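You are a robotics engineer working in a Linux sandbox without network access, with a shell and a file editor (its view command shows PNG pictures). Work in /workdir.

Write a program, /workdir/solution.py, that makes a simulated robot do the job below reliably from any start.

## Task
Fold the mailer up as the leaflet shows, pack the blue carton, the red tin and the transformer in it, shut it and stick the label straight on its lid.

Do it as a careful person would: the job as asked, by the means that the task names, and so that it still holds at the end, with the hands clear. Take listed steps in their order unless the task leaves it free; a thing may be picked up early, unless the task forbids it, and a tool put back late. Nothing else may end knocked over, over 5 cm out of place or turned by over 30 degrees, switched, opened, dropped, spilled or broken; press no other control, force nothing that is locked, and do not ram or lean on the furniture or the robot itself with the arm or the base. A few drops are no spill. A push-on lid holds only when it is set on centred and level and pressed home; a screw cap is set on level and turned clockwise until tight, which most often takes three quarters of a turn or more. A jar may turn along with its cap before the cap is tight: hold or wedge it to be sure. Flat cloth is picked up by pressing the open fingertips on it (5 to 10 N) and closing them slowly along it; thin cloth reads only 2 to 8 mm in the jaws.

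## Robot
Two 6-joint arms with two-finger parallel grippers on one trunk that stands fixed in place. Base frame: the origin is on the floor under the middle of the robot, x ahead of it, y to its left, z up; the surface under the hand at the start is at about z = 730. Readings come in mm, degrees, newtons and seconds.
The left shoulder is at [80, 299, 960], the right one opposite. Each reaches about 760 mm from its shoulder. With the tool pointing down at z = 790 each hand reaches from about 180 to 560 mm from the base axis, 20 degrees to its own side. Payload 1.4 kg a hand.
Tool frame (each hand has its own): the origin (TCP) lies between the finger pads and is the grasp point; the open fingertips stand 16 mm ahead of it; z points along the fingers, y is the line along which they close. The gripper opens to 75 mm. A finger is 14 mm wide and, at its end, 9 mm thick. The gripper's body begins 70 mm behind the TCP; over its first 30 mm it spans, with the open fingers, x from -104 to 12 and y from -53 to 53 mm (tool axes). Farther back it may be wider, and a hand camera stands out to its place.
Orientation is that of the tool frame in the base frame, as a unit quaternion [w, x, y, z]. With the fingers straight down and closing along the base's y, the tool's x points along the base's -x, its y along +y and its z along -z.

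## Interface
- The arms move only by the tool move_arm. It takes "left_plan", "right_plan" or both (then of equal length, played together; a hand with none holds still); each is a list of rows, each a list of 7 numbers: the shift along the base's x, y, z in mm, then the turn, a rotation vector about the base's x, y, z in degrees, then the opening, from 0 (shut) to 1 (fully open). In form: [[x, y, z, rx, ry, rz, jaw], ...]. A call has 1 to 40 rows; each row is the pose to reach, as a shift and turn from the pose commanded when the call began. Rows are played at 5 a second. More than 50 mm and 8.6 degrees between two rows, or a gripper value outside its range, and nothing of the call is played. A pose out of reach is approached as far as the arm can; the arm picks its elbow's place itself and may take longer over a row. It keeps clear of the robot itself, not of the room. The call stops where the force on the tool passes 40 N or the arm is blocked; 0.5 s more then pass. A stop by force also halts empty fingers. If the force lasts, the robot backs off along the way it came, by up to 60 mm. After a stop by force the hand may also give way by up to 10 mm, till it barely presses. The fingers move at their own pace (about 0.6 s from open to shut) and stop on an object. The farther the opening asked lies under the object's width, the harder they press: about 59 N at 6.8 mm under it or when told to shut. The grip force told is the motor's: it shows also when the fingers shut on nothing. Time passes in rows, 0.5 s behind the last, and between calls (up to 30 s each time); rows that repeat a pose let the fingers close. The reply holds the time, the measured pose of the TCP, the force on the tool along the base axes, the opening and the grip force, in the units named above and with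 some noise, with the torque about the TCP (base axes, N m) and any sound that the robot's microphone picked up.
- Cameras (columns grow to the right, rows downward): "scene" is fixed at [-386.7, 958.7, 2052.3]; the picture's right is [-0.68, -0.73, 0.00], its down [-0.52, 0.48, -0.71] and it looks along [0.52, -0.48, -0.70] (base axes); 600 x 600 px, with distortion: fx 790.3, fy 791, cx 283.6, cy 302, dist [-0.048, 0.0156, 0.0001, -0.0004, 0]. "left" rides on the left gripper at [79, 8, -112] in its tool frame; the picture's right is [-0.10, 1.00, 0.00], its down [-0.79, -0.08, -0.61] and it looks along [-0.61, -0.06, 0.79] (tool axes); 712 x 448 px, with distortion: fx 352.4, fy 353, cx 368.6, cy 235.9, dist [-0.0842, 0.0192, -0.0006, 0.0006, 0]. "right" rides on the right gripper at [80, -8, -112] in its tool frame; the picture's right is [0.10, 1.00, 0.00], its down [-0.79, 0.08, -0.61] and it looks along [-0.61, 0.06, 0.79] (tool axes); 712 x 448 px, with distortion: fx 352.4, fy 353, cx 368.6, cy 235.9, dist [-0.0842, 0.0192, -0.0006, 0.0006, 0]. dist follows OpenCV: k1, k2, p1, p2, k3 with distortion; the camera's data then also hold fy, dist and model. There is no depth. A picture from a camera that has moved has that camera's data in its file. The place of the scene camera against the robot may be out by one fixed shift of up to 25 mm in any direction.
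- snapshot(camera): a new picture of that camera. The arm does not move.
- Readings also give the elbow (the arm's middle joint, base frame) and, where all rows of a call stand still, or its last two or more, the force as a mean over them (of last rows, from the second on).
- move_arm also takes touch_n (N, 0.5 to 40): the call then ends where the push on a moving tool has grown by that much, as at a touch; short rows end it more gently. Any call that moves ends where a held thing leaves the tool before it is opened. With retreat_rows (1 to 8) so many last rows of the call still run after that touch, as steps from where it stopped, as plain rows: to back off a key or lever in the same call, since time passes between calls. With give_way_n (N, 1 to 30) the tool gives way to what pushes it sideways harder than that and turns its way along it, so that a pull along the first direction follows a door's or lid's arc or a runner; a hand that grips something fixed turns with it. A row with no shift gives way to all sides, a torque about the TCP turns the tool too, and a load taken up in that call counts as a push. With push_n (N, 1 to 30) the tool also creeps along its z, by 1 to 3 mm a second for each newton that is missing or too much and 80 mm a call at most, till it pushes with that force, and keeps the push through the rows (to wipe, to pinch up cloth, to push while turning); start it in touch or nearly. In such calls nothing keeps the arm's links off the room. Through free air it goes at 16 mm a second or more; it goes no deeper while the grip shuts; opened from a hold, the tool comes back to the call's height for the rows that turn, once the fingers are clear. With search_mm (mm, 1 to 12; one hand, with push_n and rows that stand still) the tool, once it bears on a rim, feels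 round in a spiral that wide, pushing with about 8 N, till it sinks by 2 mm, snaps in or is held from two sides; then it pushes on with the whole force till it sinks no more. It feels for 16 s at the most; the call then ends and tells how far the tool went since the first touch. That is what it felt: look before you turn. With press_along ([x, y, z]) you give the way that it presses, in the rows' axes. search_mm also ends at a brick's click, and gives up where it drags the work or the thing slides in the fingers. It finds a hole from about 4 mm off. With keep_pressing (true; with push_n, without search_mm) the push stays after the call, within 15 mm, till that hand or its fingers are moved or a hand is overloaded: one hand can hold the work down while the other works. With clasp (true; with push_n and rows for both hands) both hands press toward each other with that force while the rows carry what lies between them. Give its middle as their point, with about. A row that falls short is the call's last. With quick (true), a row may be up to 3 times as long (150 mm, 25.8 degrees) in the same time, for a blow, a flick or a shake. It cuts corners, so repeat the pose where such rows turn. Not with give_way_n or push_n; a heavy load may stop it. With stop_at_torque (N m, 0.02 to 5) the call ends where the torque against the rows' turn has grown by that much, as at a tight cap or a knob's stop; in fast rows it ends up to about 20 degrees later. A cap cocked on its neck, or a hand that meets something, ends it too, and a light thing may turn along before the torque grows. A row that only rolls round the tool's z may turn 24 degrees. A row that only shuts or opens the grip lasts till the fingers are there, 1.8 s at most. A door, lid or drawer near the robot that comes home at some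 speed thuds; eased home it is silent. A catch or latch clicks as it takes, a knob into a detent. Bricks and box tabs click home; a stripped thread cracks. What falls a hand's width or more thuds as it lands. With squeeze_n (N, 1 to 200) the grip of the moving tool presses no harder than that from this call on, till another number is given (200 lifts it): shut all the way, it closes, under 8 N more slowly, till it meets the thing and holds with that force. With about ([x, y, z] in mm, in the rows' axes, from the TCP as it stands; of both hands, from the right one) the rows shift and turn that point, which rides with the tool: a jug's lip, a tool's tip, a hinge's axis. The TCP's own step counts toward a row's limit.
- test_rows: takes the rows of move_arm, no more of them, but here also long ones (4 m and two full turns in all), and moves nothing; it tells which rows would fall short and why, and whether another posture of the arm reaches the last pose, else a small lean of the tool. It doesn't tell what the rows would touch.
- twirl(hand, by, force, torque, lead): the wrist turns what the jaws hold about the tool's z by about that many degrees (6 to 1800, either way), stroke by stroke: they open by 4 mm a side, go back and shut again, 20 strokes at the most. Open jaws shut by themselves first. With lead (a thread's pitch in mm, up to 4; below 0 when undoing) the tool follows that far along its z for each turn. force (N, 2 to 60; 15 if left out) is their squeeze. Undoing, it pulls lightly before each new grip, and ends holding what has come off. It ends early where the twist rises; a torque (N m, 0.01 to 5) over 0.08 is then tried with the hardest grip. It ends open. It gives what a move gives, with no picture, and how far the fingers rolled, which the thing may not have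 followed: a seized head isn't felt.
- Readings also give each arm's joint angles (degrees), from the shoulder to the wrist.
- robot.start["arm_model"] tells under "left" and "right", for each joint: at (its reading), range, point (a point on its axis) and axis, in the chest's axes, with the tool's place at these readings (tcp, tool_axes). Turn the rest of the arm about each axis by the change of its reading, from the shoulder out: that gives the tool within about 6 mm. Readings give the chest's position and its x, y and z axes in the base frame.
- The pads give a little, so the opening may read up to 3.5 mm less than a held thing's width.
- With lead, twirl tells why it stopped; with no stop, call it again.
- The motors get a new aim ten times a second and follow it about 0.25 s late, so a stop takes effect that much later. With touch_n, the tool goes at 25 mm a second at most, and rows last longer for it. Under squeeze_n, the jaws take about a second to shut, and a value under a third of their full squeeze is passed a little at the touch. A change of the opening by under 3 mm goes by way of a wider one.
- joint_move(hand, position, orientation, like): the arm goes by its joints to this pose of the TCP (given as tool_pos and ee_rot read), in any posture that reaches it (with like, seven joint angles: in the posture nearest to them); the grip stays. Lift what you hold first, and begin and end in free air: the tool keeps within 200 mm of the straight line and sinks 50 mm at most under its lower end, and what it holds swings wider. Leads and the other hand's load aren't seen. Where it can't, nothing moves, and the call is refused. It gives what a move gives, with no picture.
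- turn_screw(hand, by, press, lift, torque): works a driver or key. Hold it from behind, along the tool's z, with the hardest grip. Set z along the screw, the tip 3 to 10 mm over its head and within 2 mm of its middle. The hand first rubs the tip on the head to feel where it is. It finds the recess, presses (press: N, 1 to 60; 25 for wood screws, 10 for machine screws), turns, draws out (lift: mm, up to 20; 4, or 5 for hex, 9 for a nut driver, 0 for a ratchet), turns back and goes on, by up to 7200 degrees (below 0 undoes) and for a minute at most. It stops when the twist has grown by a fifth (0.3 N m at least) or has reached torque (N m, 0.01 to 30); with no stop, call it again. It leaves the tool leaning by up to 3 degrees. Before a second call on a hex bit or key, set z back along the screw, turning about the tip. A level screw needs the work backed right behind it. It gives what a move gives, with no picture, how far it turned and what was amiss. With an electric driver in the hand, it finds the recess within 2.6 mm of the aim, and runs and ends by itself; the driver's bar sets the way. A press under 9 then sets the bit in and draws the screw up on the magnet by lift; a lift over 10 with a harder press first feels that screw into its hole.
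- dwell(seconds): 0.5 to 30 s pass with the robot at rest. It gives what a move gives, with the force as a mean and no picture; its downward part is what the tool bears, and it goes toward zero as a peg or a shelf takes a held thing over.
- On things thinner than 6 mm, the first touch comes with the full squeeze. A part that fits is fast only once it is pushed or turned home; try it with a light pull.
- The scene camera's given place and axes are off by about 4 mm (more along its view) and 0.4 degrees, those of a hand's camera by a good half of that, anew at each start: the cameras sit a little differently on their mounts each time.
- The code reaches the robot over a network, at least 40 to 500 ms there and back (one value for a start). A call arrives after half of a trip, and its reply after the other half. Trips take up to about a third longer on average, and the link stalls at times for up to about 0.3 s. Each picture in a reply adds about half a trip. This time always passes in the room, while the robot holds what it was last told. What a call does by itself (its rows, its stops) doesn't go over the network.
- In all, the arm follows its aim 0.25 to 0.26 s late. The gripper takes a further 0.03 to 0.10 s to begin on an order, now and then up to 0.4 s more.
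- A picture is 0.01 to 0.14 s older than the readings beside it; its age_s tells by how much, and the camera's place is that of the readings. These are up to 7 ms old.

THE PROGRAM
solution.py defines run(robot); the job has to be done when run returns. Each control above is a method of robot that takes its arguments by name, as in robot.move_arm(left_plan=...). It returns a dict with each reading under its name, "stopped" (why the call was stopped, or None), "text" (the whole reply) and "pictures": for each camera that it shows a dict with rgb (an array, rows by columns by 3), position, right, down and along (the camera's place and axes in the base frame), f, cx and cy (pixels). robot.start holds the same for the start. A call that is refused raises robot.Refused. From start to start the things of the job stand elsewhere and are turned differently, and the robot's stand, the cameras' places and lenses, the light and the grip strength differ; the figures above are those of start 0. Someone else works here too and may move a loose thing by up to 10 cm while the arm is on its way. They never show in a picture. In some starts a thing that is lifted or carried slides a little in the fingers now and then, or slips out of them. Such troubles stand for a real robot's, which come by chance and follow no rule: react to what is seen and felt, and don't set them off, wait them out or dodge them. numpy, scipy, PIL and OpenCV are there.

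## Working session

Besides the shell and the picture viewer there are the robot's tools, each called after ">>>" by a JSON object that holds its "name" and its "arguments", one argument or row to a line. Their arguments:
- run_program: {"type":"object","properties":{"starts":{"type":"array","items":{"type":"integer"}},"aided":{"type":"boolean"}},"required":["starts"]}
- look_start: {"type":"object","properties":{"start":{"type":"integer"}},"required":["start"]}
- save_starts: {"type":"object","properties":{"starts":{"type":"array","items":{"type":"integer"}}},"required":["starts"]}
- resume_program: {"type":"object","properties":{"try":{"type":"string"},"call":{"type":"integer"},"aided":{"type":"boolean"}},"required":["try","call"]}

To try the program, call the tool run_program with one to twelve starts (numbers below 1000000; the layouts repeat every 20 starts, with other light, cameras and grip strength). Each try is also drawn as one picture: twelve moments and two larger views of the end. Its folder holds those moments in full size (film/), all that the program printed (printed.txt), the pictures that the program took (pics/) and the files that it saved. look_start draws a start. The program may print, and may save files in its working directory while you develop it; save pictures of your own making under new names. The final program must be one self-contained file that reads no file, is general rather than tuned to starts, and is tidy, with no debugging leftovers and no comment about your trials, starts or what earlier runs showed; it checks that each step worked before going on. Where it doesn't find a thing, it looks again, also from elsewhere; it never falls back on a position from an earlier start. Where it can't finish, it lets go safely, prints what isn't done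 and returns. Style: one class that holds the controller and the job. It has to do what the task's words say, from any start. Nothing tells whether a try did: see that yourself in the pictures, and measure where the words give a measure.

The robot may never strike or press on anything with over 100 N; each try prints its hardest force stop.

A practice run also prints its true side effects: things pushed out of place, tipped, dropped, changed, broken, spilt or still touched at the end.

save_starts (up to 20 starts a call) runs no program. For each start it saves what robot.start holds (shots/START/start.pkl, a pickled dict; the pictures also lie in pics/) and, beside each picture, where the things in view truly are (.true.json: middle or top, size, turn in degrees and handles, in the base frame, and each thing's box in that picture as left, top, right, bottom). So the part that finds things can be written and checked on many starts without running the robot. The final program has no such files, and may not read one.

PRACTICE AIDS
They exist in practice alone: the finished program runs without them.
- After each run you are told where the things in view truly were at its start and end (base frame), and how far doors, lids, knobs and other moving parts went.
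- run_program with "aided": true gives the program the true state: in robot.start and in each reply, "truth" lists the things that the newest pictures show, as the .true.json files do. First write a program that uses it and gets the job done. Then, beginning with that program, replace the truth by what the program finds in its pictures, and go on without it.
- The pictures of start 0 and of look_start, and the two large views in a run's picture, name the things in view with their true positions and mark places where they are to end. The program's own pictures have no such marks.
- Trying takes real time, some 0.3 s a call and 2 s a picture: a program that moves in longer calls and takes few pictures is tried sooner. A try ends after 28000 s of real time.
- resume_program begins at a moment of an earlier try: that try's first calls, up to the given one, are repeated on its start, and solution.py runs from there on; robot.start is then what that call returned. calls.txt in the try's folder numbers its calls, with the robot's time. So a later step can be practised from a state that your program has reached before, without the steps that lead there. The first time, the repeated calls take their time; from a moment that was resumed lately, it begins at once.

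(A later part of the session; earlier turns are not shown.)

View /workdir/runs/114_start64/film.png

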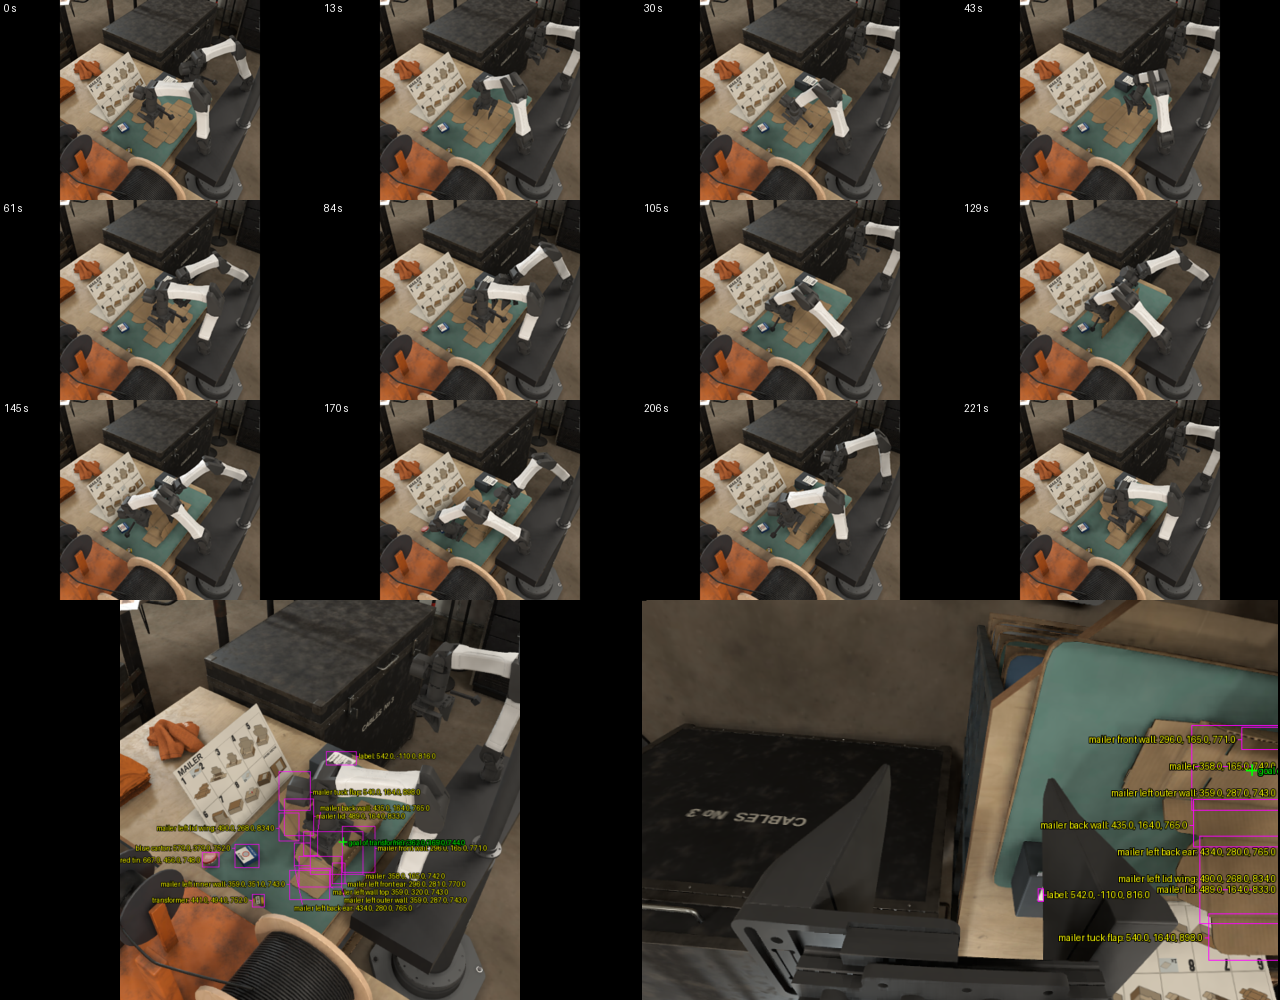

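```bash
cd /workdir && cat src/a_head.py src/d_fold.py
```

```text
"""Folds a roll-end mailer, packs three goods in it, shuts it and sticks the label on its lid.

Lengths are in mm, angles in degrees, forces in N. The mailer's frame has its origin under the middle
of the floor panel, x toward the lid and y to the left. A fold angle is 0 where the card lies flat.
"""
import re
from collections import namedtuple
from functools import partial
from itertools import product

import cv2
import numpy as np
from scipy.optimize import least_squares
from scipy.spatial.transform import Rotation

Waypoint = namedtuple("Waypoint", "pos rot jaw push", defaults=[np.zeros(3)])
Panel = namedtuple("Panel", "parent pivot axis outline")
Part = namedtuple("Part", "colour layer corners")
Good = namedtuple("Good", "parts half_size slot pitches offset")
Grasp = namedtuple("Grasp", "turn pitch width jaw height")

HANDS = ("left", "right")
SIDE = {"left": 1, "right": -1}
OTHER = {"left": "right", "right": "left"}
JOINTS = [0, 1, 3, 4, 5, 6]
STIFFNESS = np.array([290, 300, 320, 16, 15.5, 9])
DOWN = np.diag([-1.0, 1.0, -1.0])
WIDE = 75.0
TIP = 16.0
FINGERTIPS = np.array([[5.3, -39.5, 15.2], [5.3, 39.5, 15.2]])
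# Spheres (x, y, z, radius) in the tool's frame: one finger, counted from its pad, and the rest of the hand.
FINGER = np.array([(x, r, z, r) for z, back, r in ((12, 7, 4), (3, 15, 4.5), (-7, 25, 6), (-22, 40, 8), (-38, 55, 9.5), (-54, 100, 12))
                   for x in np.linspace(r - back, 7 - r, int((7 + back) / r / 2) + 1)])
HAND = np.array([*product((-84, -46, -8), (-33, 0, 33), [-86], [25]), *product((-98, -46, 6), (-47, 47), (-76, -94), [6]),
                 (-44, 0, -125, 34), (-44, 0, -166, 34), (25, 0, -104, 12), (55, 0, -113, 12), (88, 0, -127, 21)])
WRIST = np.array([-44, 0, -166])

BOARD_Z = 741.0
CARD = 2.6
NEAREST = 340.0
EAR = [(62, 90), (115.5, 90), (113.5, 120), (99.5, 146), (66, 146), (62, 142)]
WING = [(119, 82), (226.2, 82), (208.1, 131.8), (168, 131.8), (151.3, 122.6), (137.3, 112.6), (128.2, 103.9), (122, 94)]
PANELS = {
    "floor": Panel(None, None, None, [(-59, -93), (59, -93), (59, 93), (-59, 93)]),
    "front": Panel("floor", (-59, 0), (0, 1, 0), [(-117.5, -90), (-59, -90), (-59, 90), (-117.5, 90)]),
    "back": Panel("floor", (59, 0), (0, -1, 0), [(59, -90), (117.5, -90), (117.5, 90), (59, 90)]),
    "lid": Panel("back", (117.5, 0), (0, -1, 0), [(117.5, -82), (232, -82), (232, 82), (117.5, 82)]),
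    "flap": Panel("lid", (232, 0), (0, -1, 0), [
        (232, -78), (265, -78), (274, -75), (281, -69), (284, -60), (284, 60), (281, 69), (274, 75), (265, 78), (232, 78)]),
    **{f"{hand} {name}": Panel(parent.format(hand), (0, side * outline[0][1]), (side, 0, 0), np.multiply(outline, [1, side]))
       for hand, side in SIDE.items() for name, parent, outline in (
           ("front ear", "front", np.multiply(EAR, [-1, 1])),
           ("back ear", "back", EAR),
           ("wing", "lid", WING),
           ("outer", "floor", [(-60.5, 93), (60.5, 93), (60.5, 151.5), (-60.5, 151.5)]),
           ("top", "{} outer", [(-56.7, 151.5), (56.7, 151.5), (56.4, 158.5), (-56.4, 158.5)]),
           ("inner", "{} top", [(-56.4, 158.5), (56.4, 158.5), (53.7, 215.6), (-53.7, 215.6)]))}}

# For each ear: the jaws' opening and the finger's place along the blank at first, and the tool's pitch, lean and yaw
# at -8, 40, 90 and 150 degrees of its sweep.
EAR_SWEEP = {
    "right back ear": (70, 71, ((15, -61, 69), (-18, -58, 51), (-27, -47, 87), (-26, -49, 90))),
    "right front ear": (34, 71, ((-16, -48, 86), (-18, -52, 90), (-3, -52, 80), (5, -52, 76))),
    "left back ear": (50, 82, ((12, 21, 84), (15, 27, 86), (-10, 32, 82), (-30, 35, 70))),
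    "left front ear": (34, 71, ((-17, 32, 76), (-20, 33, 82), (-10, 35, 86), (1, 36, 87)))}

# Boxes with a margin around the flat mailer: the board, the table, the label feeder and the leaning leaflet.
FURNITURE = [((-500, -400, -50), (290, 400, -3)), ((-500, -400, -50), (600, 400, -12)), ((140, -341, 0), (272, -209, 80)),
             *(((295 + 0.7 * z, -335, -11), (560, 150, z + 20)) for z in range(0, 241, 30))]
# The bench on the left and what stands on it, with y counted from its edge.
BENCH = [((-500, -2, 83), (330, 500, 128)), ((-500, 21, -50), (330, 500, 90)), ((-400, 54, 0), (310, 500, 150)),
         ((-400, 99, 0), (310, 500, 450))]
SHELF = (-500, -900, 780), (178, 900, 885)

# Each good: its looks, half its size, its place in the mailer, the tool's pitches there, and how far behind its middle it is held.
GOODS = {
    "blue carton": Good([Part("blue", 0, list(product((-28, 28), (-28, 28), (-11, 11)))),
                         Part("grey", 1, list(product((-27, 27), (-27, 11), [11])))], (28, 28, 11), (24, 33), (36, 45), 8),
    "red tin": Good([Part("red", 0, [(25 * np.cos(a), 25 * np.sin(a), z) for a in np.arange(0, 6.28, 0.26) for z in (4, 10)])],
                    (25, 25, 10), (28, -35), (41, 47), 0),
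    "transformer": Good([Part("yellow", 0, list(product((-13, 13), (8, 16.5), (-8, 8)))),
                         Part("yellow", 0, list(product((-13, 13), (-16.5, -8), (-8, 8)))),
                         Part("grey", 0, list(product((-22, 22), (-8, 8), (-11, 11))))], (22, 17, 11), (-20, -28), (17, 21), 0)}
GRIP = np.array([0, 0, 13.0])
LABEL = [Part("white", 0, list(product((-45, 45), (-35, 35), [0])))]
LABEL_AT = (2, -18)

    # ---- holding and feeling

    def check(self, holds, otherwise):
        if not holds:
            raise self.Failed(otherwise)

    def has_card(self, hand):
        return 0.7 < self.width(hand) < 6

    def hold_down(self, hand, place, rot, over, force=22, level=CARD):
        """Presses on a lying panel with the shut fingers."""
        corner = min(((x, y, TIP) for x in (-6, 7) for y in (-7.5, 7.5)), key=lambda p: (rot @ p)[2])

        def tip(z, share=0.0):
            return self.at([*place, level + z], rot, 0, corner, (0, 0, -share * force))

        depth = 2
        self.reach(hand, [tip(z) for z in (over, 20, 12, 5, 2, -1)] + [tip(-depth, 0.7)], hold=1)
        for _ in range(4):
            missing = force - self.state[hand + "_wrist_force"][2]
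            if missing < 4:
                break
            depth += missing / 5
            self.go(hand, [tip(-depth, 0.7)], step=2, hold=1)

    def hold_floor(self, hand):
        self.hold_down(hand, (-41, 47 * SIDE[hand]), self.tilt(-2, 21 * SIDE[hand], -86 * SIDE[hand]), 128)

    def leave_floor(self, hand):
        here = self.here(hand)
        self.go(hand, [self.moved(here, [4 * (z > 0), SIDE[hand] * y, z]) for y, z in ((0, 0), (0, 20), (25, 90), (110, 130))])

    def feel_board(self, hand, at_height, on_tool):
        """The height at which a fingertip's corner meets the board."""
        self.go(hand, [at_height(6)])
        for z in np.arange(0, -8, -1.5):
            self.go(hand, [at_height(z)], step=2, hold=1)
            if self.state[hand + "_wrist_force"][2] > 4.5:
                break
        return self.fingertip(hand, on_tool)[2]

    def overshoot(self, hand):
        """How far the fingertips stand beyond their waypoint, in the mailer's axes."""
        (pos, rot), goal = self.pose(hand), self.goal[hand]
        return (pos - goal.pos + TIP * (rot - goal.rot)[:, 2]) @ self.turn(z=self.box[2])

    def follow(self, hand):
        """Takes the mailer to be where the hand that holds it has got to."""
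        self.box[:2] = self.placed(self.overshoot(hand))[:2]
        self.goal[hand] = None

    # ---- front and back wall

    def front_grip(self, front, jaw=0.0, back=0.0, out=0.0, centred=False):
        """The right hand at the front wall's edge. Past the wrist's reach the jaws open and one finger presses on."""
        over = max(0, front - 122)
        jaw = max(jaw, 3 + 0.45 * over if over else 0)
        point = self.on("front", {"back": back, "front": front}, (-103.5 - 0.7 * out, 25 - 0.7 * out, 0), lying="back")
        return self.at(point + [0.1 * over, 0, 0], self.tilt(back + front - over - 90, -52, 90), jaw,
                       (0, max(CARD, 0 if centred else jaw) / 2, TIP), np.array([6.75, 0, -13.5]) * min(1, over / 20))

    def ear_grip(self, back, jaw=0.0, tool=None, out=0.0, centred=False):
        """The left hand at the flat left ear of the back wall, which it turns the wall by."""
        tool = back if tool is None else tool
        over = max(0, tool - 122)
        jaw = max(jaw, 3 + 0.45 * over if over else 0)
        centred = centred or not jaw
        point = self.on("left back ear", {"back": back}, (101, 108 + out, centred * CARD / 2))
        return self.at(point - [0.1 * over, 0, 0], self.tilt(90 - tool + over, 32, 90), jaw,
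                       (0, 0 if centred else -jaw / 2, TIP), np.array([-4, 0, -6]) * min(1, over / 8))

    def lift_floor(self):
        """With the back wall held down, rolls the floor up by the front edge; ends with that edge pinched.

        A first small lift leaves the edge a little off the board, and tells where it gives under the finger."""
        low, high, corner = self.tilt(-4, -34, 90), self.tilt(-27.3, -36, 71.7), (7, WIDE / 2, TIP)

        def flat(x, z, force=0.0):
            return self.at([x, 20, z], low, WIDE, corner, (force, 0, 0))

        def lifted(angle, share=1.0, sink=0.0):
            point = self.on("front", {"back": angle, "front": angle / 4}, (sink - 117.5, 20, 0), lying="back")
            return self.at(point + [1 + give * np.interp(angle, [40, 75], [1, 0]), 0, board - 2],
                           self.blend(low, high, (angle - 25) / 35), WIDE, corner,
                           (share * np.interp(angle, [20, 45, 65], [7, 5, 2]), 0, 0))

        self.reach("right", [flat(-110, 70), flat(-121, 30)])
        board, give = self.feel_board("right", lambda z: flat(-121, z), corner), 0
        self.go("right", [flat(-121, board - 1)] + [flat(-116, board - 1, 7)] * 2 + [lifted(a) for a in (2, 5, 10, 16, 16)], step=10)
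        give = self.overshoot("right")[0]
        if give > 11:
            self.go("right", [flat(-110, 70)])
            return False
        self.go("right", [lifted(a) for a in (19, 22, 22, 15, 8)] + [flat(-119, 4), flat(-122, 2), flat(-122, board - 2.5)], hold=1)
        self.go("right", [flat(-121, board - 1)] + [flat(give - 116, board - 1, 7)] * 2 + [lifted(a) for a in (2, 5, 10, 16)], step=10)
        self.go("right", [lifted(a, 1, max(0, a - 62)) for a in (22, 28, 34, 41, 48, 56, 64, 70, 76, 82)])
        self.wait(5)
        self.go("right", [lifted(a, 0.3, 20) for a in (70, 60, 50)])
        self.go("right", [self.front_grip(3, jaw, back=52) for jaw in (WIDE, 45, 19)])
        self.go("right", [self.front_grip(3, back=52)], hold=3)
        return self.has_card("right")

    def make_room(self):
        """Pushes a blank that lies close to the robot outward, by the near edges of its inner walls."""
        way = min(NEAREST - self.box[0], 28)
        corner = {hand: (7, 7.5 * SIDE[hand], TIP) for hand in HANDS}

        def tip(hand, x, z):
            return self.at([x, SIDE[hand] * 185, z], self.tilt(3, 8 * SIDE[hand], -90 * SIDE[hand]), 0, corner[hand])

        if way > 4:
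            self.move({h: self.via(h, tip(h, 0, 0).rot) + [tip(h, -62, 90), tip(h, -62, 20)] for h in HANDS})
            board = {h: self.feel_board(h, lambda z: tip(h, -62, z), corner[h]) for h in HANDS}
            self.both(lambda h: [tip(h, -62, board[h]), tip(h, way - 53, board[h]), tip(h, way - 60, 4), tip(h, way - 62, 40)], step=8)
            self.box[0] += way
            self.locate()

    def raise_front(self):
        for _ in range(3):
            self.make_room()
            self.hold_down("left", (95, 70), self.tilt(16, 37.2, -100.4), 78)
            lifted = any(self.lift_floor() for _ in range(3))
            here = self.here("left")
            self.go("left", [here, self.moved(here, back=30), self.moved(here, [-45, 70, 50], back=35)])
            if lifted:
                break
            self.locate(("back", "lid"))
        self.check(lifted, "the front edge could not be lifted")
        path = [self.front_grip(front, back=back) for back, front in ((45, 12), (35, 28), (25, 45), (15, 63), (6, 80), (0, 90))]
        self.box[0] = min(self.box[0], self.home[0] + 4)
        self.go("right", path + [self.front_grip(a) for a in (92, 100, 112, 122)], hold=1)
        self.follow("right")
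        self.go("right", [self.front_grip(a) for a in (127, 132, 138, 144, 149)], hold=1)
        self.wait(8)
        self.go("right", [self.front_grip(a, 16.5) for a in (144, 138, 130, 123, 115, 107, 99)]
                + [self.front_grip(88, 16.5, centred=True)])
        self.go("right", [self.front_grip(88, jaw, centred=True) for jaw in (7.5, 0)], hold=2)
        self.folds.update(front=84, back=40)
        self.check(self.has_card("right"), "the front wall did not stay in the hand")

    def raise_back(self):
        beside = self.ear_grip(40, WIDE, 80, out=60, centred=True)
        self.reach("left", [self.moved(beside, [0, 0, 60])]
                   + [self.ear_grip(45, 56, 77, out, centred=True) for out in (40, 8)], hold=1)
        self.go("left", [self.ear_grip(back, jaw, max(75, back)) for back, jaw in (
            (40, 45), (50, 34), (60, 22.5), (70, 15), (80, 9), (82, 0))], hold=3)
        self.check(self.has_card("left"), "the back wall's ear was missed")
        self.go("right", [self.front_grip(88, jaw, out=out, centred=True) for jaw, out in (
            (7.5, 0), (16.5, 0), (16.5, 50), (16.5, 110))] + [self.parked("right")])
        self.go("left", [self.ear_grip(a) for a in (90, 100, 111, 122)], hold=1)
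        self.follow("left")
        self.go("left", [self.ear_grip(a) for a in (127, 132, 138, 143)], hold=1)
        self.wait(8)
        self.go("left", [self.ear_grip(a, 16.5) for a in (138, 130, 123, 114, 105, 96)]
                + [self.ear_grip(a, jaw, out=out, centred=True) for a, jaw, out in ((85, 22.5, 0), (80, 30, 0), (80, 30, 70))])
        self.folds.update(back=74)
        self.locate(("front", "back", "lid"))
        self.check(self.folds["front"] > 70 and self.folds["back"] > 55, "the front and back wall do not stand")

    # ---- side walls

    def fold_ear(self, hand, wall):
        """Sweeps an ear in with the pad of one finger, well past square so that it stays in.

        The jaws answer sooner than the arm, so their orders trail by a waypoint, or the finger would slip off the ear's tip."""
        ear, side, end = f"{hand} {wall} ear", SIDE[hand], 1 if wall == "back" else -1
        opening, place, postures = EAR_SWEEP[ear]

        def sweep(angle, share=1.0, up=0.0, jaw=None):
            folds = {**self.folds, ear: angle}
            gap = np.interp(angle, [20, 90, 102, 114], [opening, 10, 10, 0])
            point = end * np.interp(angle, [0, 70, 100, 150], [place, 79, 80, 78]), side * 136, -4.5
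            rot = self.tilt(*(np.interp(angle, (-8, 40, 90, 150), column) for column in zip(*postures)))
            return self.at(self.on(ear, folds, point) + [0, 0, up], rot, gap if jaw is None else jaw,
                           (0, -end * (gap / 2 + 3.75), 14),
< truncated lines 263-366 >
...low(-6, 8, 11)])
                self.go(hand, [low(0, 8, 3), low(8, 6), low(18, 4), low(32, 2)] + [self.rolling(hand, *angles) for angles in (
                    (46, 40), (60, 40), (75, 40), (84, 44), (85, 55, 18))], step=12)
                views = [self.look(h) for h in HANDS]
                if self.support(views, self.side_folds(hand, 83, 40, 15), self.side_folds(hand, 10, 20, 5)) > 0:
                    return
            self.go(hand, [self.moved(self.here(hand), [0, 20 * SIDE[hand], 50]), self.at_edge(hand, 222, 110), self.at_edge(hand, 222, 60)])
        raise self.Failed(f"the {hand} side did not come up")

    def square_walls(self):
        """The left hand pushes the front wall upright and holds the back wall so, which lowers the ears' tips."""
        rot, here = self.tilt(-2, 25, -86), self.here("left")

        def behind(front, up=0.0):
            return self.at(self.on("front", {"front": front}, (-105, 55, -4.5)) + [0, 0, up], rot, 0, (0, 3.75, 14))

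        self.go("left", [here, self.moved(here, [8, 0, 20]), self.moved(here, [8, 20, 75]), behind(55, 45), behind(60)])
        self.go("left", [behind(a) for a in (70, 80, 87, 92)], hold=1)
        self.go("left", [behind(80), behind(70), behind(66, 60), self.at([-50, 170, 150], rot)])
        self.reach("left", [self.moved(self.ear_grip(70, 60, 80, 60, centred=True), [0, 0, 60])]
                   + [self.ear_grip(72, 52, 80, out, centred=True) for out in (40, 0)], hold=1)
        self.go("left", [self.ear_grip(66, 34, 80), self.ear_grip(76, 19, 82), self.ear_grip(86, 9),
                         self.ear_grip(88), self.ear_grip(89)], hold=3)
        self.check(self.has_card("left"), "the back wall's ear was missed")

    def latch_side(self, hand):
        """Swings the inner wall down, squeezes it to the outer wall and draws it down till its tabs click."""
        self.go(hand, [self.closing(hand, *pose) for pose in (
            (102, 27, 42), (112, 22, 43), (124, 12, 45), (135, 3, 47), (146, -5, 49), (156, -10, 50))], step=12)
        home = self.closing(hand, 181, -9, 48, clear=0, force=0)
        shut = home._replace(jaw=0)
        self.clicked = False
        self.go(hand, [self.closing(hand, 164, -10, 50), self.closing(hand, 171, -10, 49), self.closing(hand, 177, -10, 48, -1),
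                       home._replace(jaw=home.jaw - 2.25), shut], hold=4, squeeze_n=45)
        self.go(hand, [shut], hold=4, squeeze_n=8)
        for depth, force in ((2, 5), (4, 9), (6, 12)):
            self.go(hand, [self.moved(shut, [0, 0, -depth])._replace(push=force * shut.rot[:, 2])], hold=2)
            if self.clicked:
                break
        self.go(hand, [self.here(hand, 0), self.here(hand, 26)], hold=2, squeeze_n=200)
        free = self.here(hand, 52)._replace(rot=self.turn(z=self.box[2]) @ self.tilt(-21, 0, 0))
        self.go(hand, [self.moved(free, [-5, 0, z]) for z in (8, 70, 110)])
        self.folds.update(self.side_folds(hand, 89, 82, 98), front=86, back=88)

    def seat_side(self, hand):
        """Checks that a rolled wall stands, and presses its top down level. Where no click was heard, it is looked at once more."""
        def above(z, force=0.0):
            return self.at([-18, SIDE[hand] * 88.5, z], self.tilt(-21, 0, 0), 0, (7, 0, TIP), (0, 0, -force))

        def stands():
            return self.support(self.locate(("front", "back", "lid")), {}, self.side_folds(hand, 55, 60, 45)) > 0

        self.check(stands(), f"the {hand} wall did not latch")
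        self.reach(hand, [above(130), above(80)])
        lag = self.settle(hand, above(68), tries=2) * [1, 1, 0]
        self.go(hand, [self.moved(above(z, force), lag) for z, force in ((65, 0), (62, 0), (60, 8), (58, 14), (56, 20))], hold=4)
        self.go(hand, [above(66), above(110)])
        self.folds.update(self.side_folds(hand, 89.5, 87, 93))
        self.check(self.clicked or stands(), f"the {hand} wall came open again")

    def fold_right_ears(self):
        self.hold_floor("left")
        self.secure_ear("right", "back")
        self.leave_floor("left")
        self.slide_out()
        self.locate(("front", "back", "lid"))

    def fold_right_side(self):
        self.hold_floor("left")
        self.secure_ear("right", "front")
        self.raise_side("right")
        self.square_walls()
        self.curl_side("right")
        self.latch_side("right")
        self.go("left", [self.ear_grip(a, jaw, out=out, centred=True) for a, jaw, out in (
            (88, 11, 0), (87, 22.5, 0), (87, 30, 0), (87, 30, 70))])
        self.seat_side("right")

    def fold_left_side(self):
        self.hold_floor("right")
        for wall in ("back", "front"):
            self.secure_ear("left", wall)
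        self.raise_side("left")
        self.curl_side("left")
        self.leave_floor("right")
        self.latch_side("left")
        self.seat_side("left")

    # ---- the lid

    def on_wing(self, hand, angle, x, y, z):
        return self.on(hand + " wing", {**self.folds, hand + " wing": angle}, (x, SIDE[hand] * y, z))

    def beside_lid(self, hand):
        return self.tilt(0, 47, -90) if hand == "left" else self.tilt(0, -50, 90)

    def pinch_wings(self):
        """Bends both wings of the lid at once, so that the mailer does not turn; they spring back half way."""
        def pinch(hand, angle, jaw=0.0, back=0.0):
            rot = self.turn(z=SIDE[hand] * angle) @ self.beside_lid(hand)
            return self.moved(self.at(self.on_wing(hand, angle, 187.5, 118, CARD / 2), rot, jaw), back=back)

        caught, empty = {}, HANDS
        for rest in (0, 50, 25):
            self.move({h: [pinch(h, rest, 45, back=70), pinch(h, rest, 45)] for h in empty}, hold=1)
            self.move({h: [pinch(h, rest, 22.5), pinch(h, rest)] for h in empty}, hold=3)
            caught |= {h: rest for h in empty if self.has_card(h)}
            empty = [h for h in empty if h not in caught]
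            if not empty:
                break
            self.move({h: [pinch(h, rest, 45)] * 3 + [pinch(h, rest, 45, back=70)] for h in empty})
        self.check(not empty, "a wing of the lid was missed")
        self.both(lambda h: [pinch(h, max(angle, caught[h])) for angle in (15, 30, 45, 60, 72, 84)], hold=8)
        self.both(lambda h: [pinch(h, 70), pinch(h, 55), pinch(h, 48, 11), pinch(h, 46, 22.5), pinch(h, 46, 22.5, 50)])
        self.folds.update({hand + " wing": 44 for hand in HANDS})

    def squeeze_wings(self):
        """Sweeps both wings in and squeezes them against the lid, so that they stay square to it."""
        def claw(hand, angle, force=0.0, gap=42.0, out=0.0):
            return self.at(self.on_wing(hand, angle, 185.5, 115, 0) + [0, SIDE[hand] * out, 0], self.beside_lid(hand), gap,
                           (-6, -SIDE[hand] * gap / 2, TIP), (0, -SIDE[hand] * force, 0))

        def release(hand, gap, out=0.0):
            point = self.on("lid", self.folds, (185.5, SIDE[hand] * 56, -gap / 12)) + [0, SIDE[hand] * out, 0.4 * out]
            return self.at(point, self.beside_lid(hand), gap, (-6, SIDE[hand] * gap / 2, TIP))

        self.both(lambda h: [claw(h, 28, out=45), claw(h, 35, out=8)], hold=1)
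        self.both(lambda h: [claw(h, *pose) for pose in ((45, 1), (60, 2), (75, 3), (90, 4), (105, 4))], step=12, hold=1)
        self.both(lambda h: [claw(h, *pose) for pose in ((118, 4, 36), (130, 3, 29), (141, 2.5, 23), (152, 2, 15.5 + 1.5 * SIDE[h]))],
                  step=12, hold=1)
        self.wait(2)
        self.both(lambda h: [release(h, *pose) for pose in ((30,), (50,), (70,), (70,), (70,), (70, 40), (70, 100))], step=20)
        self.folds.update({hand + " wing": 88 for hand in HANDS})

    def fold_wings(self):
        """A squeeze that drags the mailer along has had one wing only, and is done again."""
        self.pinch_wings()
        self.locate(("lid",))
        for _ in range(3):
            before = self.box[:2]
            self.squeeze_wings()
            views = self.locate(("lid", "flap"))
            if np.linalg.norm(self.box[:2] - before) < 7:
                break
        self.check(all(self.support(views, {}, {hand + " wing": 45}) > 0 for hand in HANDS), "the lid's wings did not stay in")

    def bend_flap(self):
        """Pinches the tuck flap over and presses it on with the rear finger; tells whether it went down far enough."""
        def grip(flap, jaw=0.0, back=0.0):
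            point = self.on("flap", {**self.folds, "flap": flap}, (276, -35, CARD / 2))
            return self.moved(self.at(point, self.tilt(-flap, -54, 90), jaw, (0, 0, 12)), back=back)

        def press(flap, tool, force, jaw=60.0):
            point = self.on("flap", {**self.folds, "flap": flap}, (274, -35, 0))
            return self.at(point, self.tilt(-tool, -54, 90), jaw, (0, -jaw / 2, TIP), (0.27 * force, 0, -force))

        def height():
            return self.fingertip("right", (0, -30, TIP))[2]

        rest = self.folds["flap"]
        self.reach("right", [grip(rest, 50, back=70), grip(rest, 50)], hold=1)
        self.go("right", [grip(rest, 22.5), grip(rest)], hold=3)
        if not self.has_card("right"):
            self.go("right", [grip(rest, 50)] * 3 + [grip(rest, 50, back=70)])
            return False
        self.go("right", [grip(a) for a in (15, 30, 45, 60, 74) if a > rest], hold=1)
        self.go("right", [press(77, 74, force, jaw) for jaw, force in ((7.5, 3), (22.5, 4.5), (37.5, 4.5), (60, 4.5))], hold=1)
        self.go("right", [press(87, 68, 5), press(99, 62, 5.3), press(112, 56, 5.3)], hold=1)
        bears = height() > 150
        for force in np.arange(6, 13, 0.8):
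            if height() > 168:
                self.go("right", [press(112, 56, force)], hold=1)
        self.wait(4)
        bent = bears and height() < 168
        self.go("right", [press(100, 56, 3.5), press(80, 56, 1), press(58, 56, 0), self.moved(press(45, 52, 0), back=70)])
        self.folds["flap"] = 68 if bent else 36
        return bent

    def crease_flap(self):
        for _ in range(3):
            bent = self.bend_flap()
            self.locate(("lid",))
            if bent:
                return
        raise self.Failed("the tuck flap did not stay bent")

    def lid_folds(self, lid, flap=0.0):
        """The folds with the lid leaning this far from upright; it takes the back wall along at first."""
        back = np.interp(lid, [5, 35], [86.5, 91])
        return {"back": back, "lid": lid + 90 - back, "flap": flap}

    def on_flap(self, lid, flap, gap, push=(0, 0, 0), reach=38.0, slant=None):
        """The right hand astride the lid's ridge, with its front finger on the flap."""
        point = self.on("flap", self.lid_folds(lid, flap), (232 + reach, -25, 0))
        pitch = max(-30, lid - (slant or 90 - flap / 2))
        return self.at(point, self.turn(z=-5 - self.box[2]) @ self.tilt(-pitch, -66, 90), gap, (7, gap / 2, TIP), push)

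    def on_lid(self, lid, force=0.0):
        """The left hand's shut fingers on the lid."""
        folds = self.lid_folds(lid)
        return self.at(self.on("lid", folds, (204, 40, 0)), self.tilt(0, 40, -90), 0, (6, -5, TIP), force * self.normal("lid", folds))

    def lean_lid(self, rest):
        """Leans an upright lid by its flap, pressing down so that the mailer neither slides nor tips."""
        self.go("right", [self.on_flap(rest + lean, flap, 56, (-0.3 * force, 0, -force), slant=30 + lean)
                          for lean, flap, force in ((1, 66, 0.4), (6, 78, 2), (11, 85, 3), (16, 88, 3.3))], step=10, hold=1)
        self.go("right", [self.on_flap(lid, 88, 56, (0, 0, -3)) for lid in np.linspace(rest + 16, 48, 5)[1:]], step=10, hold=1)

    def tuck_flap(self):
        """The left hand bears on the lid while the right one pushes the flap in behind the front wall."""
        def pushed(lid, flap, reach=38.0):
            force = np.interp(flap, [55, 114], [0, 4]) * self.normal("flap", self.lid_folds(lid, flap))
            return self.on_flap(lid, flap, 68, force, reach)

        def borne(lid):
            return self.on_lid(lid, np.interp(lid - rest, [3, 40], [0, 2.3]))

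        rest = self.folds["back"] + self.folds["lid"] - 90
        leaned = rest < 32
        above = self.on_flap(rest, 30, 56, slant=30)
        self.reach("right", [self.moved(above, [0, -80, 30]), above])
        self.settle("right", self.on_flap(rest, 50 if leaned else 40, 56, slant=30))
        if leaned:
            self.lean_lid(rest)
        else:
            self.go("right", [pushed(rest, flap, 42) for flap in (50, 62, 75)], step=10)
        self.reach("left", [self.moved(self.on_lid(36), [0, 40, 50]), self.on_lid(36), self.on_lid(43)])
        self.go("left", [self.on_lid(48), borne(52)], step=8, hold=1)
        self.go("right", [pushed(52, flap) for flap in (88, 97, 106, 114)], step=10, hold=1)
        for steps in (((57, 38), (62, 38)), ((66, 35), (70, 29))):
            self.move({"left": [borne(lid) for lid, _ in steps], "right": [pushed(lid, 114, reach) for lid, reach in steps]},
                      step=10, hold=1)
        free = self.moved(self.on_flap(70, 80, 68, reach=29), [0, 0, 5])
        self.move({"left": [self.on_lid(74, 4)], "right": [free]}, step=10)
        self.go("right", [self.moved(free, [0, 0, 15], back=80)])

    def see_lid(self):
        """Looks how far the lid has gone; returns the views."""
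        views = self.locate(("front",))
        shapes = [{**self.folds, "lid": lid, "flap": 86 if lid > 70 else 65} for lid in (*range(3, 84, 8), 93)]
        self.folds = max(shapes, key=lambda folds: sum(self.likeness(view, self.box, folds) for view in views))
        if self.folds["lid"] < 70:
            self.box, self.folds, _ = self.fit_mailer(views, self.box, ("lid",))
        return views

    def press_lid(self, path, seconds):
        """Presses the lid down along a path of angles and forces, and leaves it free to rise again."""
        self.go("left", [self.on_lid(*pose) for pose in path], step=8, hold=1)
        self.wait(seconds)
        self.go("left", [self.on_lid(lid) for lid in (path[-1][0] - 5, 70, 50)] + [self.moved(self.on_lid(50), back=80)])

    def shut_lid(self):
        """Shuts the lid and sees that it stays. The flap holds it by its spring, so one that has let go is first bent back."""
        for force in (10, 14, 18, 18):
            if self.folds["lid"] > 45:
                self.reach("left", [self.moved(self.on_lid(42), back=80), self.on_lid(42)])
            if 45 < self.folds["lid"] < 70:
                self.press_lid([(60, 1), (72, 3), (83, 8)], 2)
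                self.see_lid()
            if self.folds["lid"] < 70:
                self.tuck_flap()
            self.press_lid([(83, 5), (87, 7), (93, force)], 6)
            self.folds.update(front=85, back=88, lid=93, flap=86)
            self.wait(30)
            self.see_lid()
            if self.folds["lid"] > 90:
                return
        raise self.Failed("the lid did not stay shut")
```

```bash
cd /workdir && ls runs/114_start64/film runs/114_start64/pics | tail -32 | tr '\n' ' '; sed -n 135,250p src/d_fold.py
```

```text
065_right.json 065_right.png 067_right.json 067_right.png 070_right.json 070_right.png 072_right.json 072_right.png 074_right.json 074_right.png 076_right.json 076_right.png 079_right.json 079_right.png 081_right.json 081_right.png 084_right.json 084_right.png 086_right.json 086_right.png 088_right.json 088_right.png 091_right.json 091_right.png 133_left.json 133_left.png 135_left.json 135_left.png 136_right.json 136_right.png 138_right.json 138_right.png         self.go("right", [self.front_grip(a, 16.5) for a in (144, 138, 130, 123, 115, 107, 99)]
                + [self.front_grip(88, 16.5, centred=True)])
        self.go("right", [self.front_grip(88, jaw, centred=True) for jaw in (7.5, 0)], hold=2)
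        self.folds.update(front=84, back=40)
        self.check(self.has_card("right"), "the front wall did not stay in the hand")

    def raise_back(self):
        beside = self.ear_grip(40, WIDE, 80, out=60, centred=True)
        self.reach("left", [self.moved(beside, [0, 0, 60])]
                   + [self.ear_grip(45, 56, 77, out, centred=True) for out in (40, 8)], hold=1)
        self.go("left", [self.ear_grip(back, jaw, max(75, back)) for back, jaw in (
            (40, 45), (50, 34), (60, 22.5), (70, 15), (80, 9), (82, 0))], hold=3)
        self.check(self.has_card("left"), "the back wall's ear was missed")
        self.go("right", [self.front_grip(88, jaw, out=out, centred=True) for jaw, out in (
            (7.5, 0), (16.5, 0), (16.5, 50), (16.5, 110))] + [self.parked("right")])
        self.go("left", [self.ear_grip(a) for a in (90, 100, 111, 122)], hold=1)
        self.follow("left")
        self.go("left", [self.ear_grip(a) for a in (127, 132, 138, 143)], hold=1)
        self.wait(8)
        self.go("left", [self.ear_grip(a, 16.5) for a in (138, 130, 123, 114, 105, 96)]
                + [self.ear_grip(a, jaw, out=out, centred=True) for a, jaw, out in ((85, 22.5, 0), (80, 30, 0), (80, 30, 70))])
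        self.folds.update(back=74)
        self.locate(("front", "back", "lid"))
        self.check(self.folds["front"] > 70 and self.folds["back"] > 55, "the front and back wall do not stand")

    # ---- side walls

    def fold_ear(self, hand, wall):
        """Sweeps an ear in with the pad of one finger, well past square so that it stays in.

        The jaws answer sooner than the arm, so their orders trail by a waypoint, or the finger would slip off the ear's tip."""
        ear, side, end = f"{hand} {wall} ear", SIDE[hand], 1 if wall == "back" else -1
        opening, place, postures = EAR_SWEEP[ear]

        def sweep(angle, share=1.0, up=0.0, jaw=None):
            folds = {**self.folds, ear: angle}
            gap = np.interp(angle, [20, 90, 102, 114], [opening, 10, 10, 0])
            point = end * np.interp(angle, [0, 70, 100, 150], [place, 79, 80, 78]), side * 136, -4.5
            rot = self.tilt(*(np.interp(angle, (-8, 40, 90, 150), column) for column in zip(*postures)))
            return self.at(self.on(ear, folds, point) + [0, 0, up], rot, gap if jaw is None else jaw,
                           (0, -end * (gap / 2 + 3.75), 14),
                           share * np.interp(angle, [0, 20, 160], [0, 1.5, 2.5]) * self.normal(ear, folds))

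        start = sweep(-8 if wall == "back" else -14, 0)
        self.reach(hand, [self.moved(start, [end * x, side * y, z]) for x, y, z in (
            (5, 42, 95), (10, 30, 35), (10, 8, 8), (0, 0, 0))])
        path = [sweep(a) for a in (0, 10, 20, 32, 45, 60, 75, 90, 102, 114, 126, 138, 155)]
        self.go(hand, [now._replace(jaw=before.jaw) for before, now in zip([start] + path, path)], hold=18)
        up = -10 if hand == "left" else 0
        back = [sweep(a, share, up * k, 0) for a, share, k in (
            (140, 0.5, 0.2), (125, 0.3, 0.7), (110, 0.1, 1), (95, 0, 1), (78, 0, 1), (78, 0, 1), (78, 0, 1))]
        self.go(hand, back + [self.moved(back[-1], [-8, side * 25, 10]), self.moved(back[-1], [-10, side * 45, 60])])
        self.folds[ear] = 91

    def secure_ear(self, hand, wall):
        """Folds an ear in, again if need be, till the hand's camera sees that it no longer stands out."""
        ear = f"{hand} {wall} ear"
        for _ in range(3):
            self.fold_ear(hand, wall)
            self.reach(hand, [self.lookout(hand)], hold=1)
            if self.support([self.look(hand)], {ear: 90}, {ear: 5}) > 0:
                return
            self.folds[ear] = 15
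            self.leave_floor(OTHER[hand])
            self.locate(("front", "back", "lid", ear))
            self.hold_floor(OTHER[hand])
        raise self.Failed(f"the {ear} did not stay in")

    def slide_out(self):
        """Squares the mailer up by its front wall, far enough from the robot for the wrists to have room."""
        def grip(front, jaw=0.0, out=0.0):
            return self.front_grip(front, jaw, out=out, centred=True)

        self.reach("right", [grip(88, 34, 110), grip(86, 34, 50), grip(86, 34), grip(88, 22.5), grip(88, 11), grip(88)], hold=3)
        self.check(self.has_card("right"), "the front wall was missed")
        self.box = np.array([max(352, self.home[0]), self.home[1], 0])
        self.go("right", [self.moved(grip(90), [0, 0, 3])], step=8, hold=2)
        self.go("right", [grip(90, 7.5), grip(90, 16.5), grip(90, 16.5, 50), grip(90, 16.5, 110)])

    def side_folds(self, hand, outer, top, inner):
        return {hand + " outer": outer, hand + " top": top, hand + " inner": inner}

    def at_edge(self, hand, y, z, force=0.0):
        """The shut fingers beside a lying side, with their inner corner at this distance from the middle and this height."""
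        side = SIDE[hand]
        return self.at([-6, side * y, z], self.tilt(-16, 2 * side, 0), 0, (7, -7.5 * side, TIP), (0, -side * force, 0))

    def crease_side(self, hand):
        """Lifts the side's far edge by friction, so that it stays up far enough for a finger to get under it."""
        side, tip = SIDE[hand], partial(self.at_edge, hand)

        def edge(outer, top, inner, force=5.0, sink=1.5):
            point = self.on(hand + " inner", self.side_folds(hand, outer, top, inner), (0, side * 215.6, CARD / 2))
            return tip(side * point[1] - give, board + point[2] - CARD / 2 - sink, force)

        def catch():
            return [tip(221.5, board - 1)] + [tip(215 - give, board - 1, 5)] * 2 + [edge(1, 1, 1), edge(3, 3, 2), edge(5, 5, 4)]

        board, give = self.feel_board(hand, partial(tip, 222), (7, -7.5 * side, TIP)), 0
        self.go(hand, catch() + [edge(8, 7, 6)], step=10, hold=1)
        give = -side * self.overshoot(hand)[1] - 1.5
        if give > 9:
            return False
        self.go(hand, [tip(214, 15, 3), tip(220, 4), tip(223, 2), tip(223, board - 2.5)], hold=1)
        self.go(hand, catch() + [edge(7, 10, 7), edge(8, 20, 10, 4, 2.5), edge(8, 33, 12, 4, 3), edge(8, 48, 14, 3, 3)], step=10, hold=6)
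        self.go(hand, [edge(5, 38, 8, 1, 3), edge(0, 27, 2, 0, 3), tip(222, 26)], step=10)
        return True

    def rolling(self, hand, outer, curl, gap=0.0, out=0.0):
        """The inner finger on the inner wall as the side rises and curls in."""
        side, angle = SIDE[hand], outer + curl
        folds = self.side_folds(hand, outer, 0.75 * curl, 0.25 * curl)
        point = self.on(hand + " inner", folds, (-10, side * (158.5 + np.interp(angle, [36, 100, 240], [48, 38, 42])), -4.5))
        push = self.normal(hand + " inner", folds) * np.interp(angle, [30, 60, 130, 240], [0, 2, 2.5, 3])
        push[1] *= np.interp(angle, [100, 130], [1, 0])
        rot = self.turn(x=-side * np.interp(angle, [60, 130], [26, 30])) @ self.tilt(-np.interp(angle, [70, 170], [14, 19]), 0, 0)
```

```bash
cd /workdir && ls runs/113_start* -d | tr '\n' ' '; ls runs/110_start* -d | tr '\n' ' '; echo; cat dev/x_all.py; cat dev/flt.sh; cat dev/mk.sh; head -c 3000 dev/dev.py 2>/dev/null
```

```text
runs/113_start54 runs/113_start55 runs/113_start63 runs/113_start65 runs/113_start67 runs/113_start69 runs/113_start71 runs/113_start74 runs/113_start76 runs/113_start77 runs/113_start79 runs/113_start88 runs/110_start52 runs/110_start53 runs/110_start54 runs/110_start55 runs/110_start56 runs/110_start57 runs/110_start58 runs/110_start59 runs/110_start60 runs/110_start61 runs/110_start62 runs/110_start68 
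def main(robot):
    Dev(robot).work()
grep -v "look l\|look r" | sed -E 's/ (blue|red |tran)\([^)]*\)//g'
#!/bin/bash
# mk.sh [experiment files]: builds solution.py from src/ (+ dev wrapper when files are given)
cd /workdir; cat src/[a-e]_*.py > dev/packer.py
if [ $# -gt 0 ]; then cat dev/packer.py dev/wrap.py "$@" > solution.py; else cp dev/packer.py solution.py; fi; python3 -m py_compile solution.py
```

```bash
cd /workdir && cat dev/wrap.py; grep -n "" runs/113_start74/log.txt | sh dev/flt.sh | sed -n '/raise_back/,/fold_right_ears/p' | cut -c1-260 | head -40
```

```text
# ======== development wrapper
import pickle, os, sys, time, traceback
np.set_printoptions(precision=1, suppress=True, linewidth=170)
SHORT = {'front wall':'F','back wall':'B','lid':'lid','tuck flap':'flap','left lid wing':'wL','right lid wing':'wR',
 'left front ear':'eFL','right front ear':'eFR','left back ear':'eBL','right back ear':'eBR',
 'left outer wall':'oL','left wall top':'tL','left inner wall':'iL','right outer wall':'oR','right wall top':'tR','right inner wall':'iR'}
SHORT = {'mailer '+k:v for k,v in SHORT.items()}
class Count:
    def __init__(s, r): s.r = r; s.n = 0; s.start = r.start; s.Refused = r.Refused; s.T={}; s.now={}; s.note(r.start)
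    def note(s,r):
        s.now={t['name']:t for t in r.get('truth',[])}; s.T.update(s.now)
    def __getattr__(s, k):
        f = getattr(s.r, k)
        def g(**kw):
            s.n += 1
            r = f(**kw); s.note(r)
            if k != 'snapshot':
                extra = [l for l in r['text'].split('\n') if l and not l.startswith(('clock', 'left_', 'right_', 'chest', 'left joints', 'right joints', 'stops so far')) and 'stops so far' not in l]
                if extra: log('   ! #%d' % s.n, ' | '.join(extra).replace('hand out of reach, approached as far as the arm can','SHORT').replace('; the commanded pose is now the measured one','')[:220])
            return r
        return g
LOG=[None]
def log(*a):
    if LOG[0] is None: LOG[0]=open('log.txt','w')
    print(*a,file=LOG[0],flush=True)
def caller():
    f=sys._getframe(2)
    while f.f_code.co_name in('go','both','reach','move','settle','<lambda>','wait','look','<listcomp>','travel','peek'): f=f.f_back
    return '%s:%d'%(f.f_code.co_name,f.f_lineno-f.f_code.co_firstlineno)
class Dev(Packer):
    def __init__(s,robot,path=None):
        c=Count(robot)
        if path: c.start={**c.start,'pictures':{h:{'rgb':np.ones((9,9,3))+np.arange(9)[:,None,None]} for h in HANDS}}
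        super().__init__(c); s.seen={}; s.offs=np.zeros(3); s.lastm=None; s.k=0
        if path:
            s.__dict__.update(pickle.load(open(path,'rb'))); s.robot.n=s.ncalls; s.robot.T={**s.T,**s.robot.T}
            s.goal={h:g and Waypoint(*g) for h,g in s.goal.items()}
    def save(s):
        s.wait(.5); s.ncalls=s.robot.n; s.T=s.robot.T; s.clock=s.state['clock']
        D={k:v for k,v in s.__dict__.items() if k not in('robot','state','marks')}; D['goal']={h:g and tuple(g) for h,g in s.goal.items()}
        pickle.dump(D,open('step%d.pkl'%s.k,'wb'))
    def true_box(s):
        m=s.robot.T.get('mailer'); return np.array([*m['centre'][:2],m['yaw']+90.])+s.offs if m else None
    def status(s,tag,hands=()):
        T=s.robot.now; t='#%d %s'%(s.robot.n,tag)
        if 'mailer' in T:
            m=(*np.array(T['mailer']['centre']).astype(int).tolist(),T['mailer']['yaw']+90,T['mailer']['tilt'])
            if m!=s.lastm: t+=' M(%d,%d,%d) y%g t%g'%m
            s.lastm=m
        for k,v in SHORT.items():
            if k in T and abs(T[k]['now']-s.seen.get(v,0))>=.9: s.seen[v]=T[k]['now']; t+=' %s=%.3g'%(v,T[k]['now'])
        for k in (*GOODS,'label'):
            if k in T:
                c=(*np.array(T[k]['centre']).astype(int).tolist(),T[k]['yaw'],T[k]['tilt'])
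                if k in s.seen and np.abs(np.subtract(c,s.seen[k])).max()>1: t+=' %s(%d,%d,%d y%d t%d)'%(k[:4],*c)
                s.seen[k]=c
        for h in hands:
            g=s.goal[h]; p,R=s.pose(h); e=(g.pos+16*g.rot[:,2]-p-16*R[:,2])@s.turn(z=s.box[2]) if g else np.zeros(3)
            t+=' %s e(%.0f,%.0f,%.0f) F(%.0f,%.0f,%.0f) w%.1f'%(h[0],*e,*s.state[h+'_wrist_force'],s.width(h))
        log(t)
    def move(s,paths,**o):
        c=caller()
        try: super().move(paths,**o)
        finally:
            if c[:5]!='study': s.status(c,paths)
    def wait(s,seconds):
        c=caller(); super().wait(seconds)
        if seconds>.5: s.status(c)
    def look(s,cam):
        c=caller(); n=s.robot.n; v=super().look(cam)
        if s.robot.n>n+3: log('  unsteady',c,(s.robot.n-n+1)//2)
        if c[:5]!='study' or getattr(s,'keep_all',0):
            D={k:x for k,x in v.items() if k not in('redness','brownness','warmth','card','blue','red','yellow','grey','white')}; D['rgb']=np.clip(v['rgb'],0,255).astype(np.uint8)
            D.update(truth=s.robot.now,T=dict(s.robot.T),box=s.box,folds=dict(s.folds),offs=s.offs,caller=c,home=s.home)
            os.makedirs('views',exist_ok=True); pickle.dump(D,open('views/%03d_%s.pkl'%(s.robot.n,cam),'wb'))
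            s.status('look '+cam)
        return v
    def fit_arms(s,views):
        r=super().fit_arms(views)
        if len(views)>12: log('  fit',len(views),r,s.error['left'][18:],s.error['right'][18:])
        return r
    def calibrate(s):
        super().calibrate(); t=s.true_box()
        if t is not None: s.offs=s.box-t; log('  calibrated',s.box,'offs',s.offs)
    def fit_mailer(s,views,box,loose):
        b,f,n=super().fit_mailer(views,box,loose); t=s.true_box()
        log('  located',b,'err',None if t is None else b-t,'n',n,' '.join('%s %.0f'%(k,f[k]) for k in loose))
        return b,f,n
    def support(s,views,folds,rather_than):
        v=super().support(views,folds,rather_than); log('  support %.2f against'%v,rather_than); return v
    def fit_thing(s,views,parts,pose,*a,**k):
        x,q=super().fit_thing(views,parts,pose,*a,**k); name=next((n for n,g in GOODS.items() if g.parts is parts),'label'); t=s.robot.T.get(name)
        log('  fit',name[:4],s.local(x[:3]),x[3:],'q %.2f'%q,*(('err',x[:3]-t['centre']-[*s.offs[:2],0],'%.0f'%((x[3]-t['yaw']+45)%90-45)) if t else ()))
        return x,q
    def see_bench(s,v): super().see_bench(v); log('  bench',s.bench,'abs %.0f'%(s.bench+s.home[1]-s.offs[1]))
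    def best(s,ch,f,enough=4.):
        ch=list(ch); r,c=Packer.best(ch,f,enough); who=sys._getframe(1).f_code.co_name; i=[x is c for x in ch].index(True)
        if who=='pick': log('  grasp h%d p%d%s r%.0f #%d'%((np.degrees(np.arctan2(c[0][1,0],c[0][0,0]))+s.goods[sys._getframe(1).f_locals['name']][3]+180)%360-180,c[1],' roll'*(c[4]>1),r,i))
        elif r<enough or who=='travel' and i>0: log('  %s #%d r%.0f'%(who,i,r))
        return r,c
    def work(s,last=99):
        steps=s.steps()
        while s.k<min(last,len(steps)):
            log('== step',s.k,steps[s.k][0],'call',s.robot.n,'clock %.0f'%s.state['clock'],'real %.0f'%(time.time()-T0))
            steps[s.k][1](); s.k+=1; s.save()
        if s.k==len(steps): s.both(lambda h:[s.parked(h)]); log('DONE clock',s.state['clock'])
T0=time.time()
def run(robot):
    try: main(robot)
    except Exception as e:
        log('FAILED',repr(e),' < '.join('%s:%d'%(f.name,f.lineno) for f in traceback.extract_tb(e.__traceback__)[::-1][:6]))
        if not isinstance(e,Packer.Failed): log(traceback.format_exc()[-600:])
        for c in('scene',*HANDS): robot.snapshot(camera=c)
    log('real %.0f s'%(time.time()-T0))
30:#113 raise_back:2 l e(1,-1,3) F(3,0,-1) w56.0
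31:#114 raise_back:4 M(385,111,744) y0 t1 F=88.9 B=80.1 eBL=1 l e(0,-1,1) F(1,0,0) w2.2
32:#115 raise_back:7 F=84.4 r e(0,-0,1) F(-3,0,-2) w0.0
33:#116 raise_back:9 M(380,109,744) y-2 t1 B=119 eBL=2.7 l e(0,0,-1) F(1,0,2) w2.2
34:#117 raise_back:11 M(373,108,743) y0 t0 B=134 eBL=1 tL=0.9 l e(3,1,0) F(3,-0,5) w12.7
35:#118 raise_back:12 M(373,108,742) y0 t0 eBL=0
36:#119 raise_back:13 M(369,109,742) y3 t0 B=71.1 eBL=-1.4 l e(-0,0,-1) F(-3,-1,1) w29.5
37:#120 locate:3 l e(0,0,2) F(-2,0,-1) w75.1 r e(1,1,0) F(3,1,1) w75.0
40:  located [363.7 104.7   2.8] err [-0.2 -1.2 -0.5] n 338 front 84 back 71 lid 1
41:  located [363.7 104.7   2.8] err [-0.2 -1.2 -0.5] n 338 front 84 back 71 lid 1
42:== step 3 the right ears call 127 clock 233 real 380
43:#128 hold_down:8 l e(3,-1,-0) F(-1,1,26) w0.3
44:#129 fold_ear:17 r e(0,-1,-2) F(2,-1,-0) w70.0
45:#130 fold_ear:20 B=67.4 eBR=160 r e(-5,1,-3) F(-2,-2,1) w0.0
46:#131 fold_ear:24 eBR=91.2 r e(-0,0,0) F(1,2,-2) w0.0
47:#132 secure_ear:5 r e(-0,-0,-1) F(-3,-1,-0) w75.0
49:  support 0.80 against {'right back ear': 5}
50:#136 leave_floor:2 l e(1,-1,2) F(0,1,-3) w0.3
51:#137 slide_out:5 M(369,110,742) y3 t0 F=86.7 r e(-1,-0,-1) F(0,1,2) w2.3
52:#138 slide_out:8 M(378,112,744) y0 t1 F=88.4 r e(1,0,-0) F(-2,-2,1) w2.3
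53:#139 slide_out:9 M(378,112,742) y0 t0 F=84.5 r e(-1,-2,-0) F(2,2,-1) w16.6
54:#140 locate:3 l e(1,-1,0) F(-2,-1,-1) w75.1 r e(1,-1,0) F(-0,-0,-1) w75.1
57:  located [372.9 107.8   0.6] err [ 0.  -1.1  0.3] n 352 front 85 back 67 lid 2
58:  located [372.9 107.8   0.6] err [ 0.  -1.1  0.3] n 351 front 85 back 67 lid 2
59:== step 4 the right wall call 147 clock 274 real 433
60:#148 hold_down:8 l e(2,-1,-0) F(-2,0,24) w0.0
61:#149 fold_ear:17 r e(1,0,0) F(-1,-1,2) w34.4
62:#150 fold_ear:20 F=82.3 eFR=163 r e(6,-0,-1) F(-1,-2,1) w0.0
63:#151 fold_ear:24 eFR=93.2 r e(-0,0,1) F(1,0,-2) w0.0
64:#152 secure_ear:5 r e(-1,1,-1) F(-2,-1,-1) w74.1
66:  support 0.76 against {'right front ear': 5}
67:#156 raise_side:5 r e(-1,-0,-0) F(-2,-1,1) w0.0
68:#157 feel_board:2 r e(-0,-1,-0) F(-3,-2,1) w0.0
69:#158 feel_board:4 r e(1,-0,-1) F(0,0,1) w0.0
70:#159 feel_board:4 r e(1,1,-1) F(-2,-1,3) w0.0
71:#160 feel_board:4 r e(1,1,-3) F(-1,-1,5) w0.0
72:#161 crease_side:12 oR=7 tR=6.3 iR=5.7 r e(-0,-4,0) F(2,-2,-3) w0.0
73:#162 crease_side:16 oR=0 tR=0.8 iR=0.9 r e(1,0,-3) F(-2,-0,6) w0.0
74:#163 crease_side:17 oR=7.4 tR=48 iR=15.1 r e(-1,-1,-1) F(0,-2,2) w0.0
75:#164 crease_side:18 oR=0.9 tR=22.6 iR=3 r e(1,1,1) F(2,1,-1) w0.0
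```

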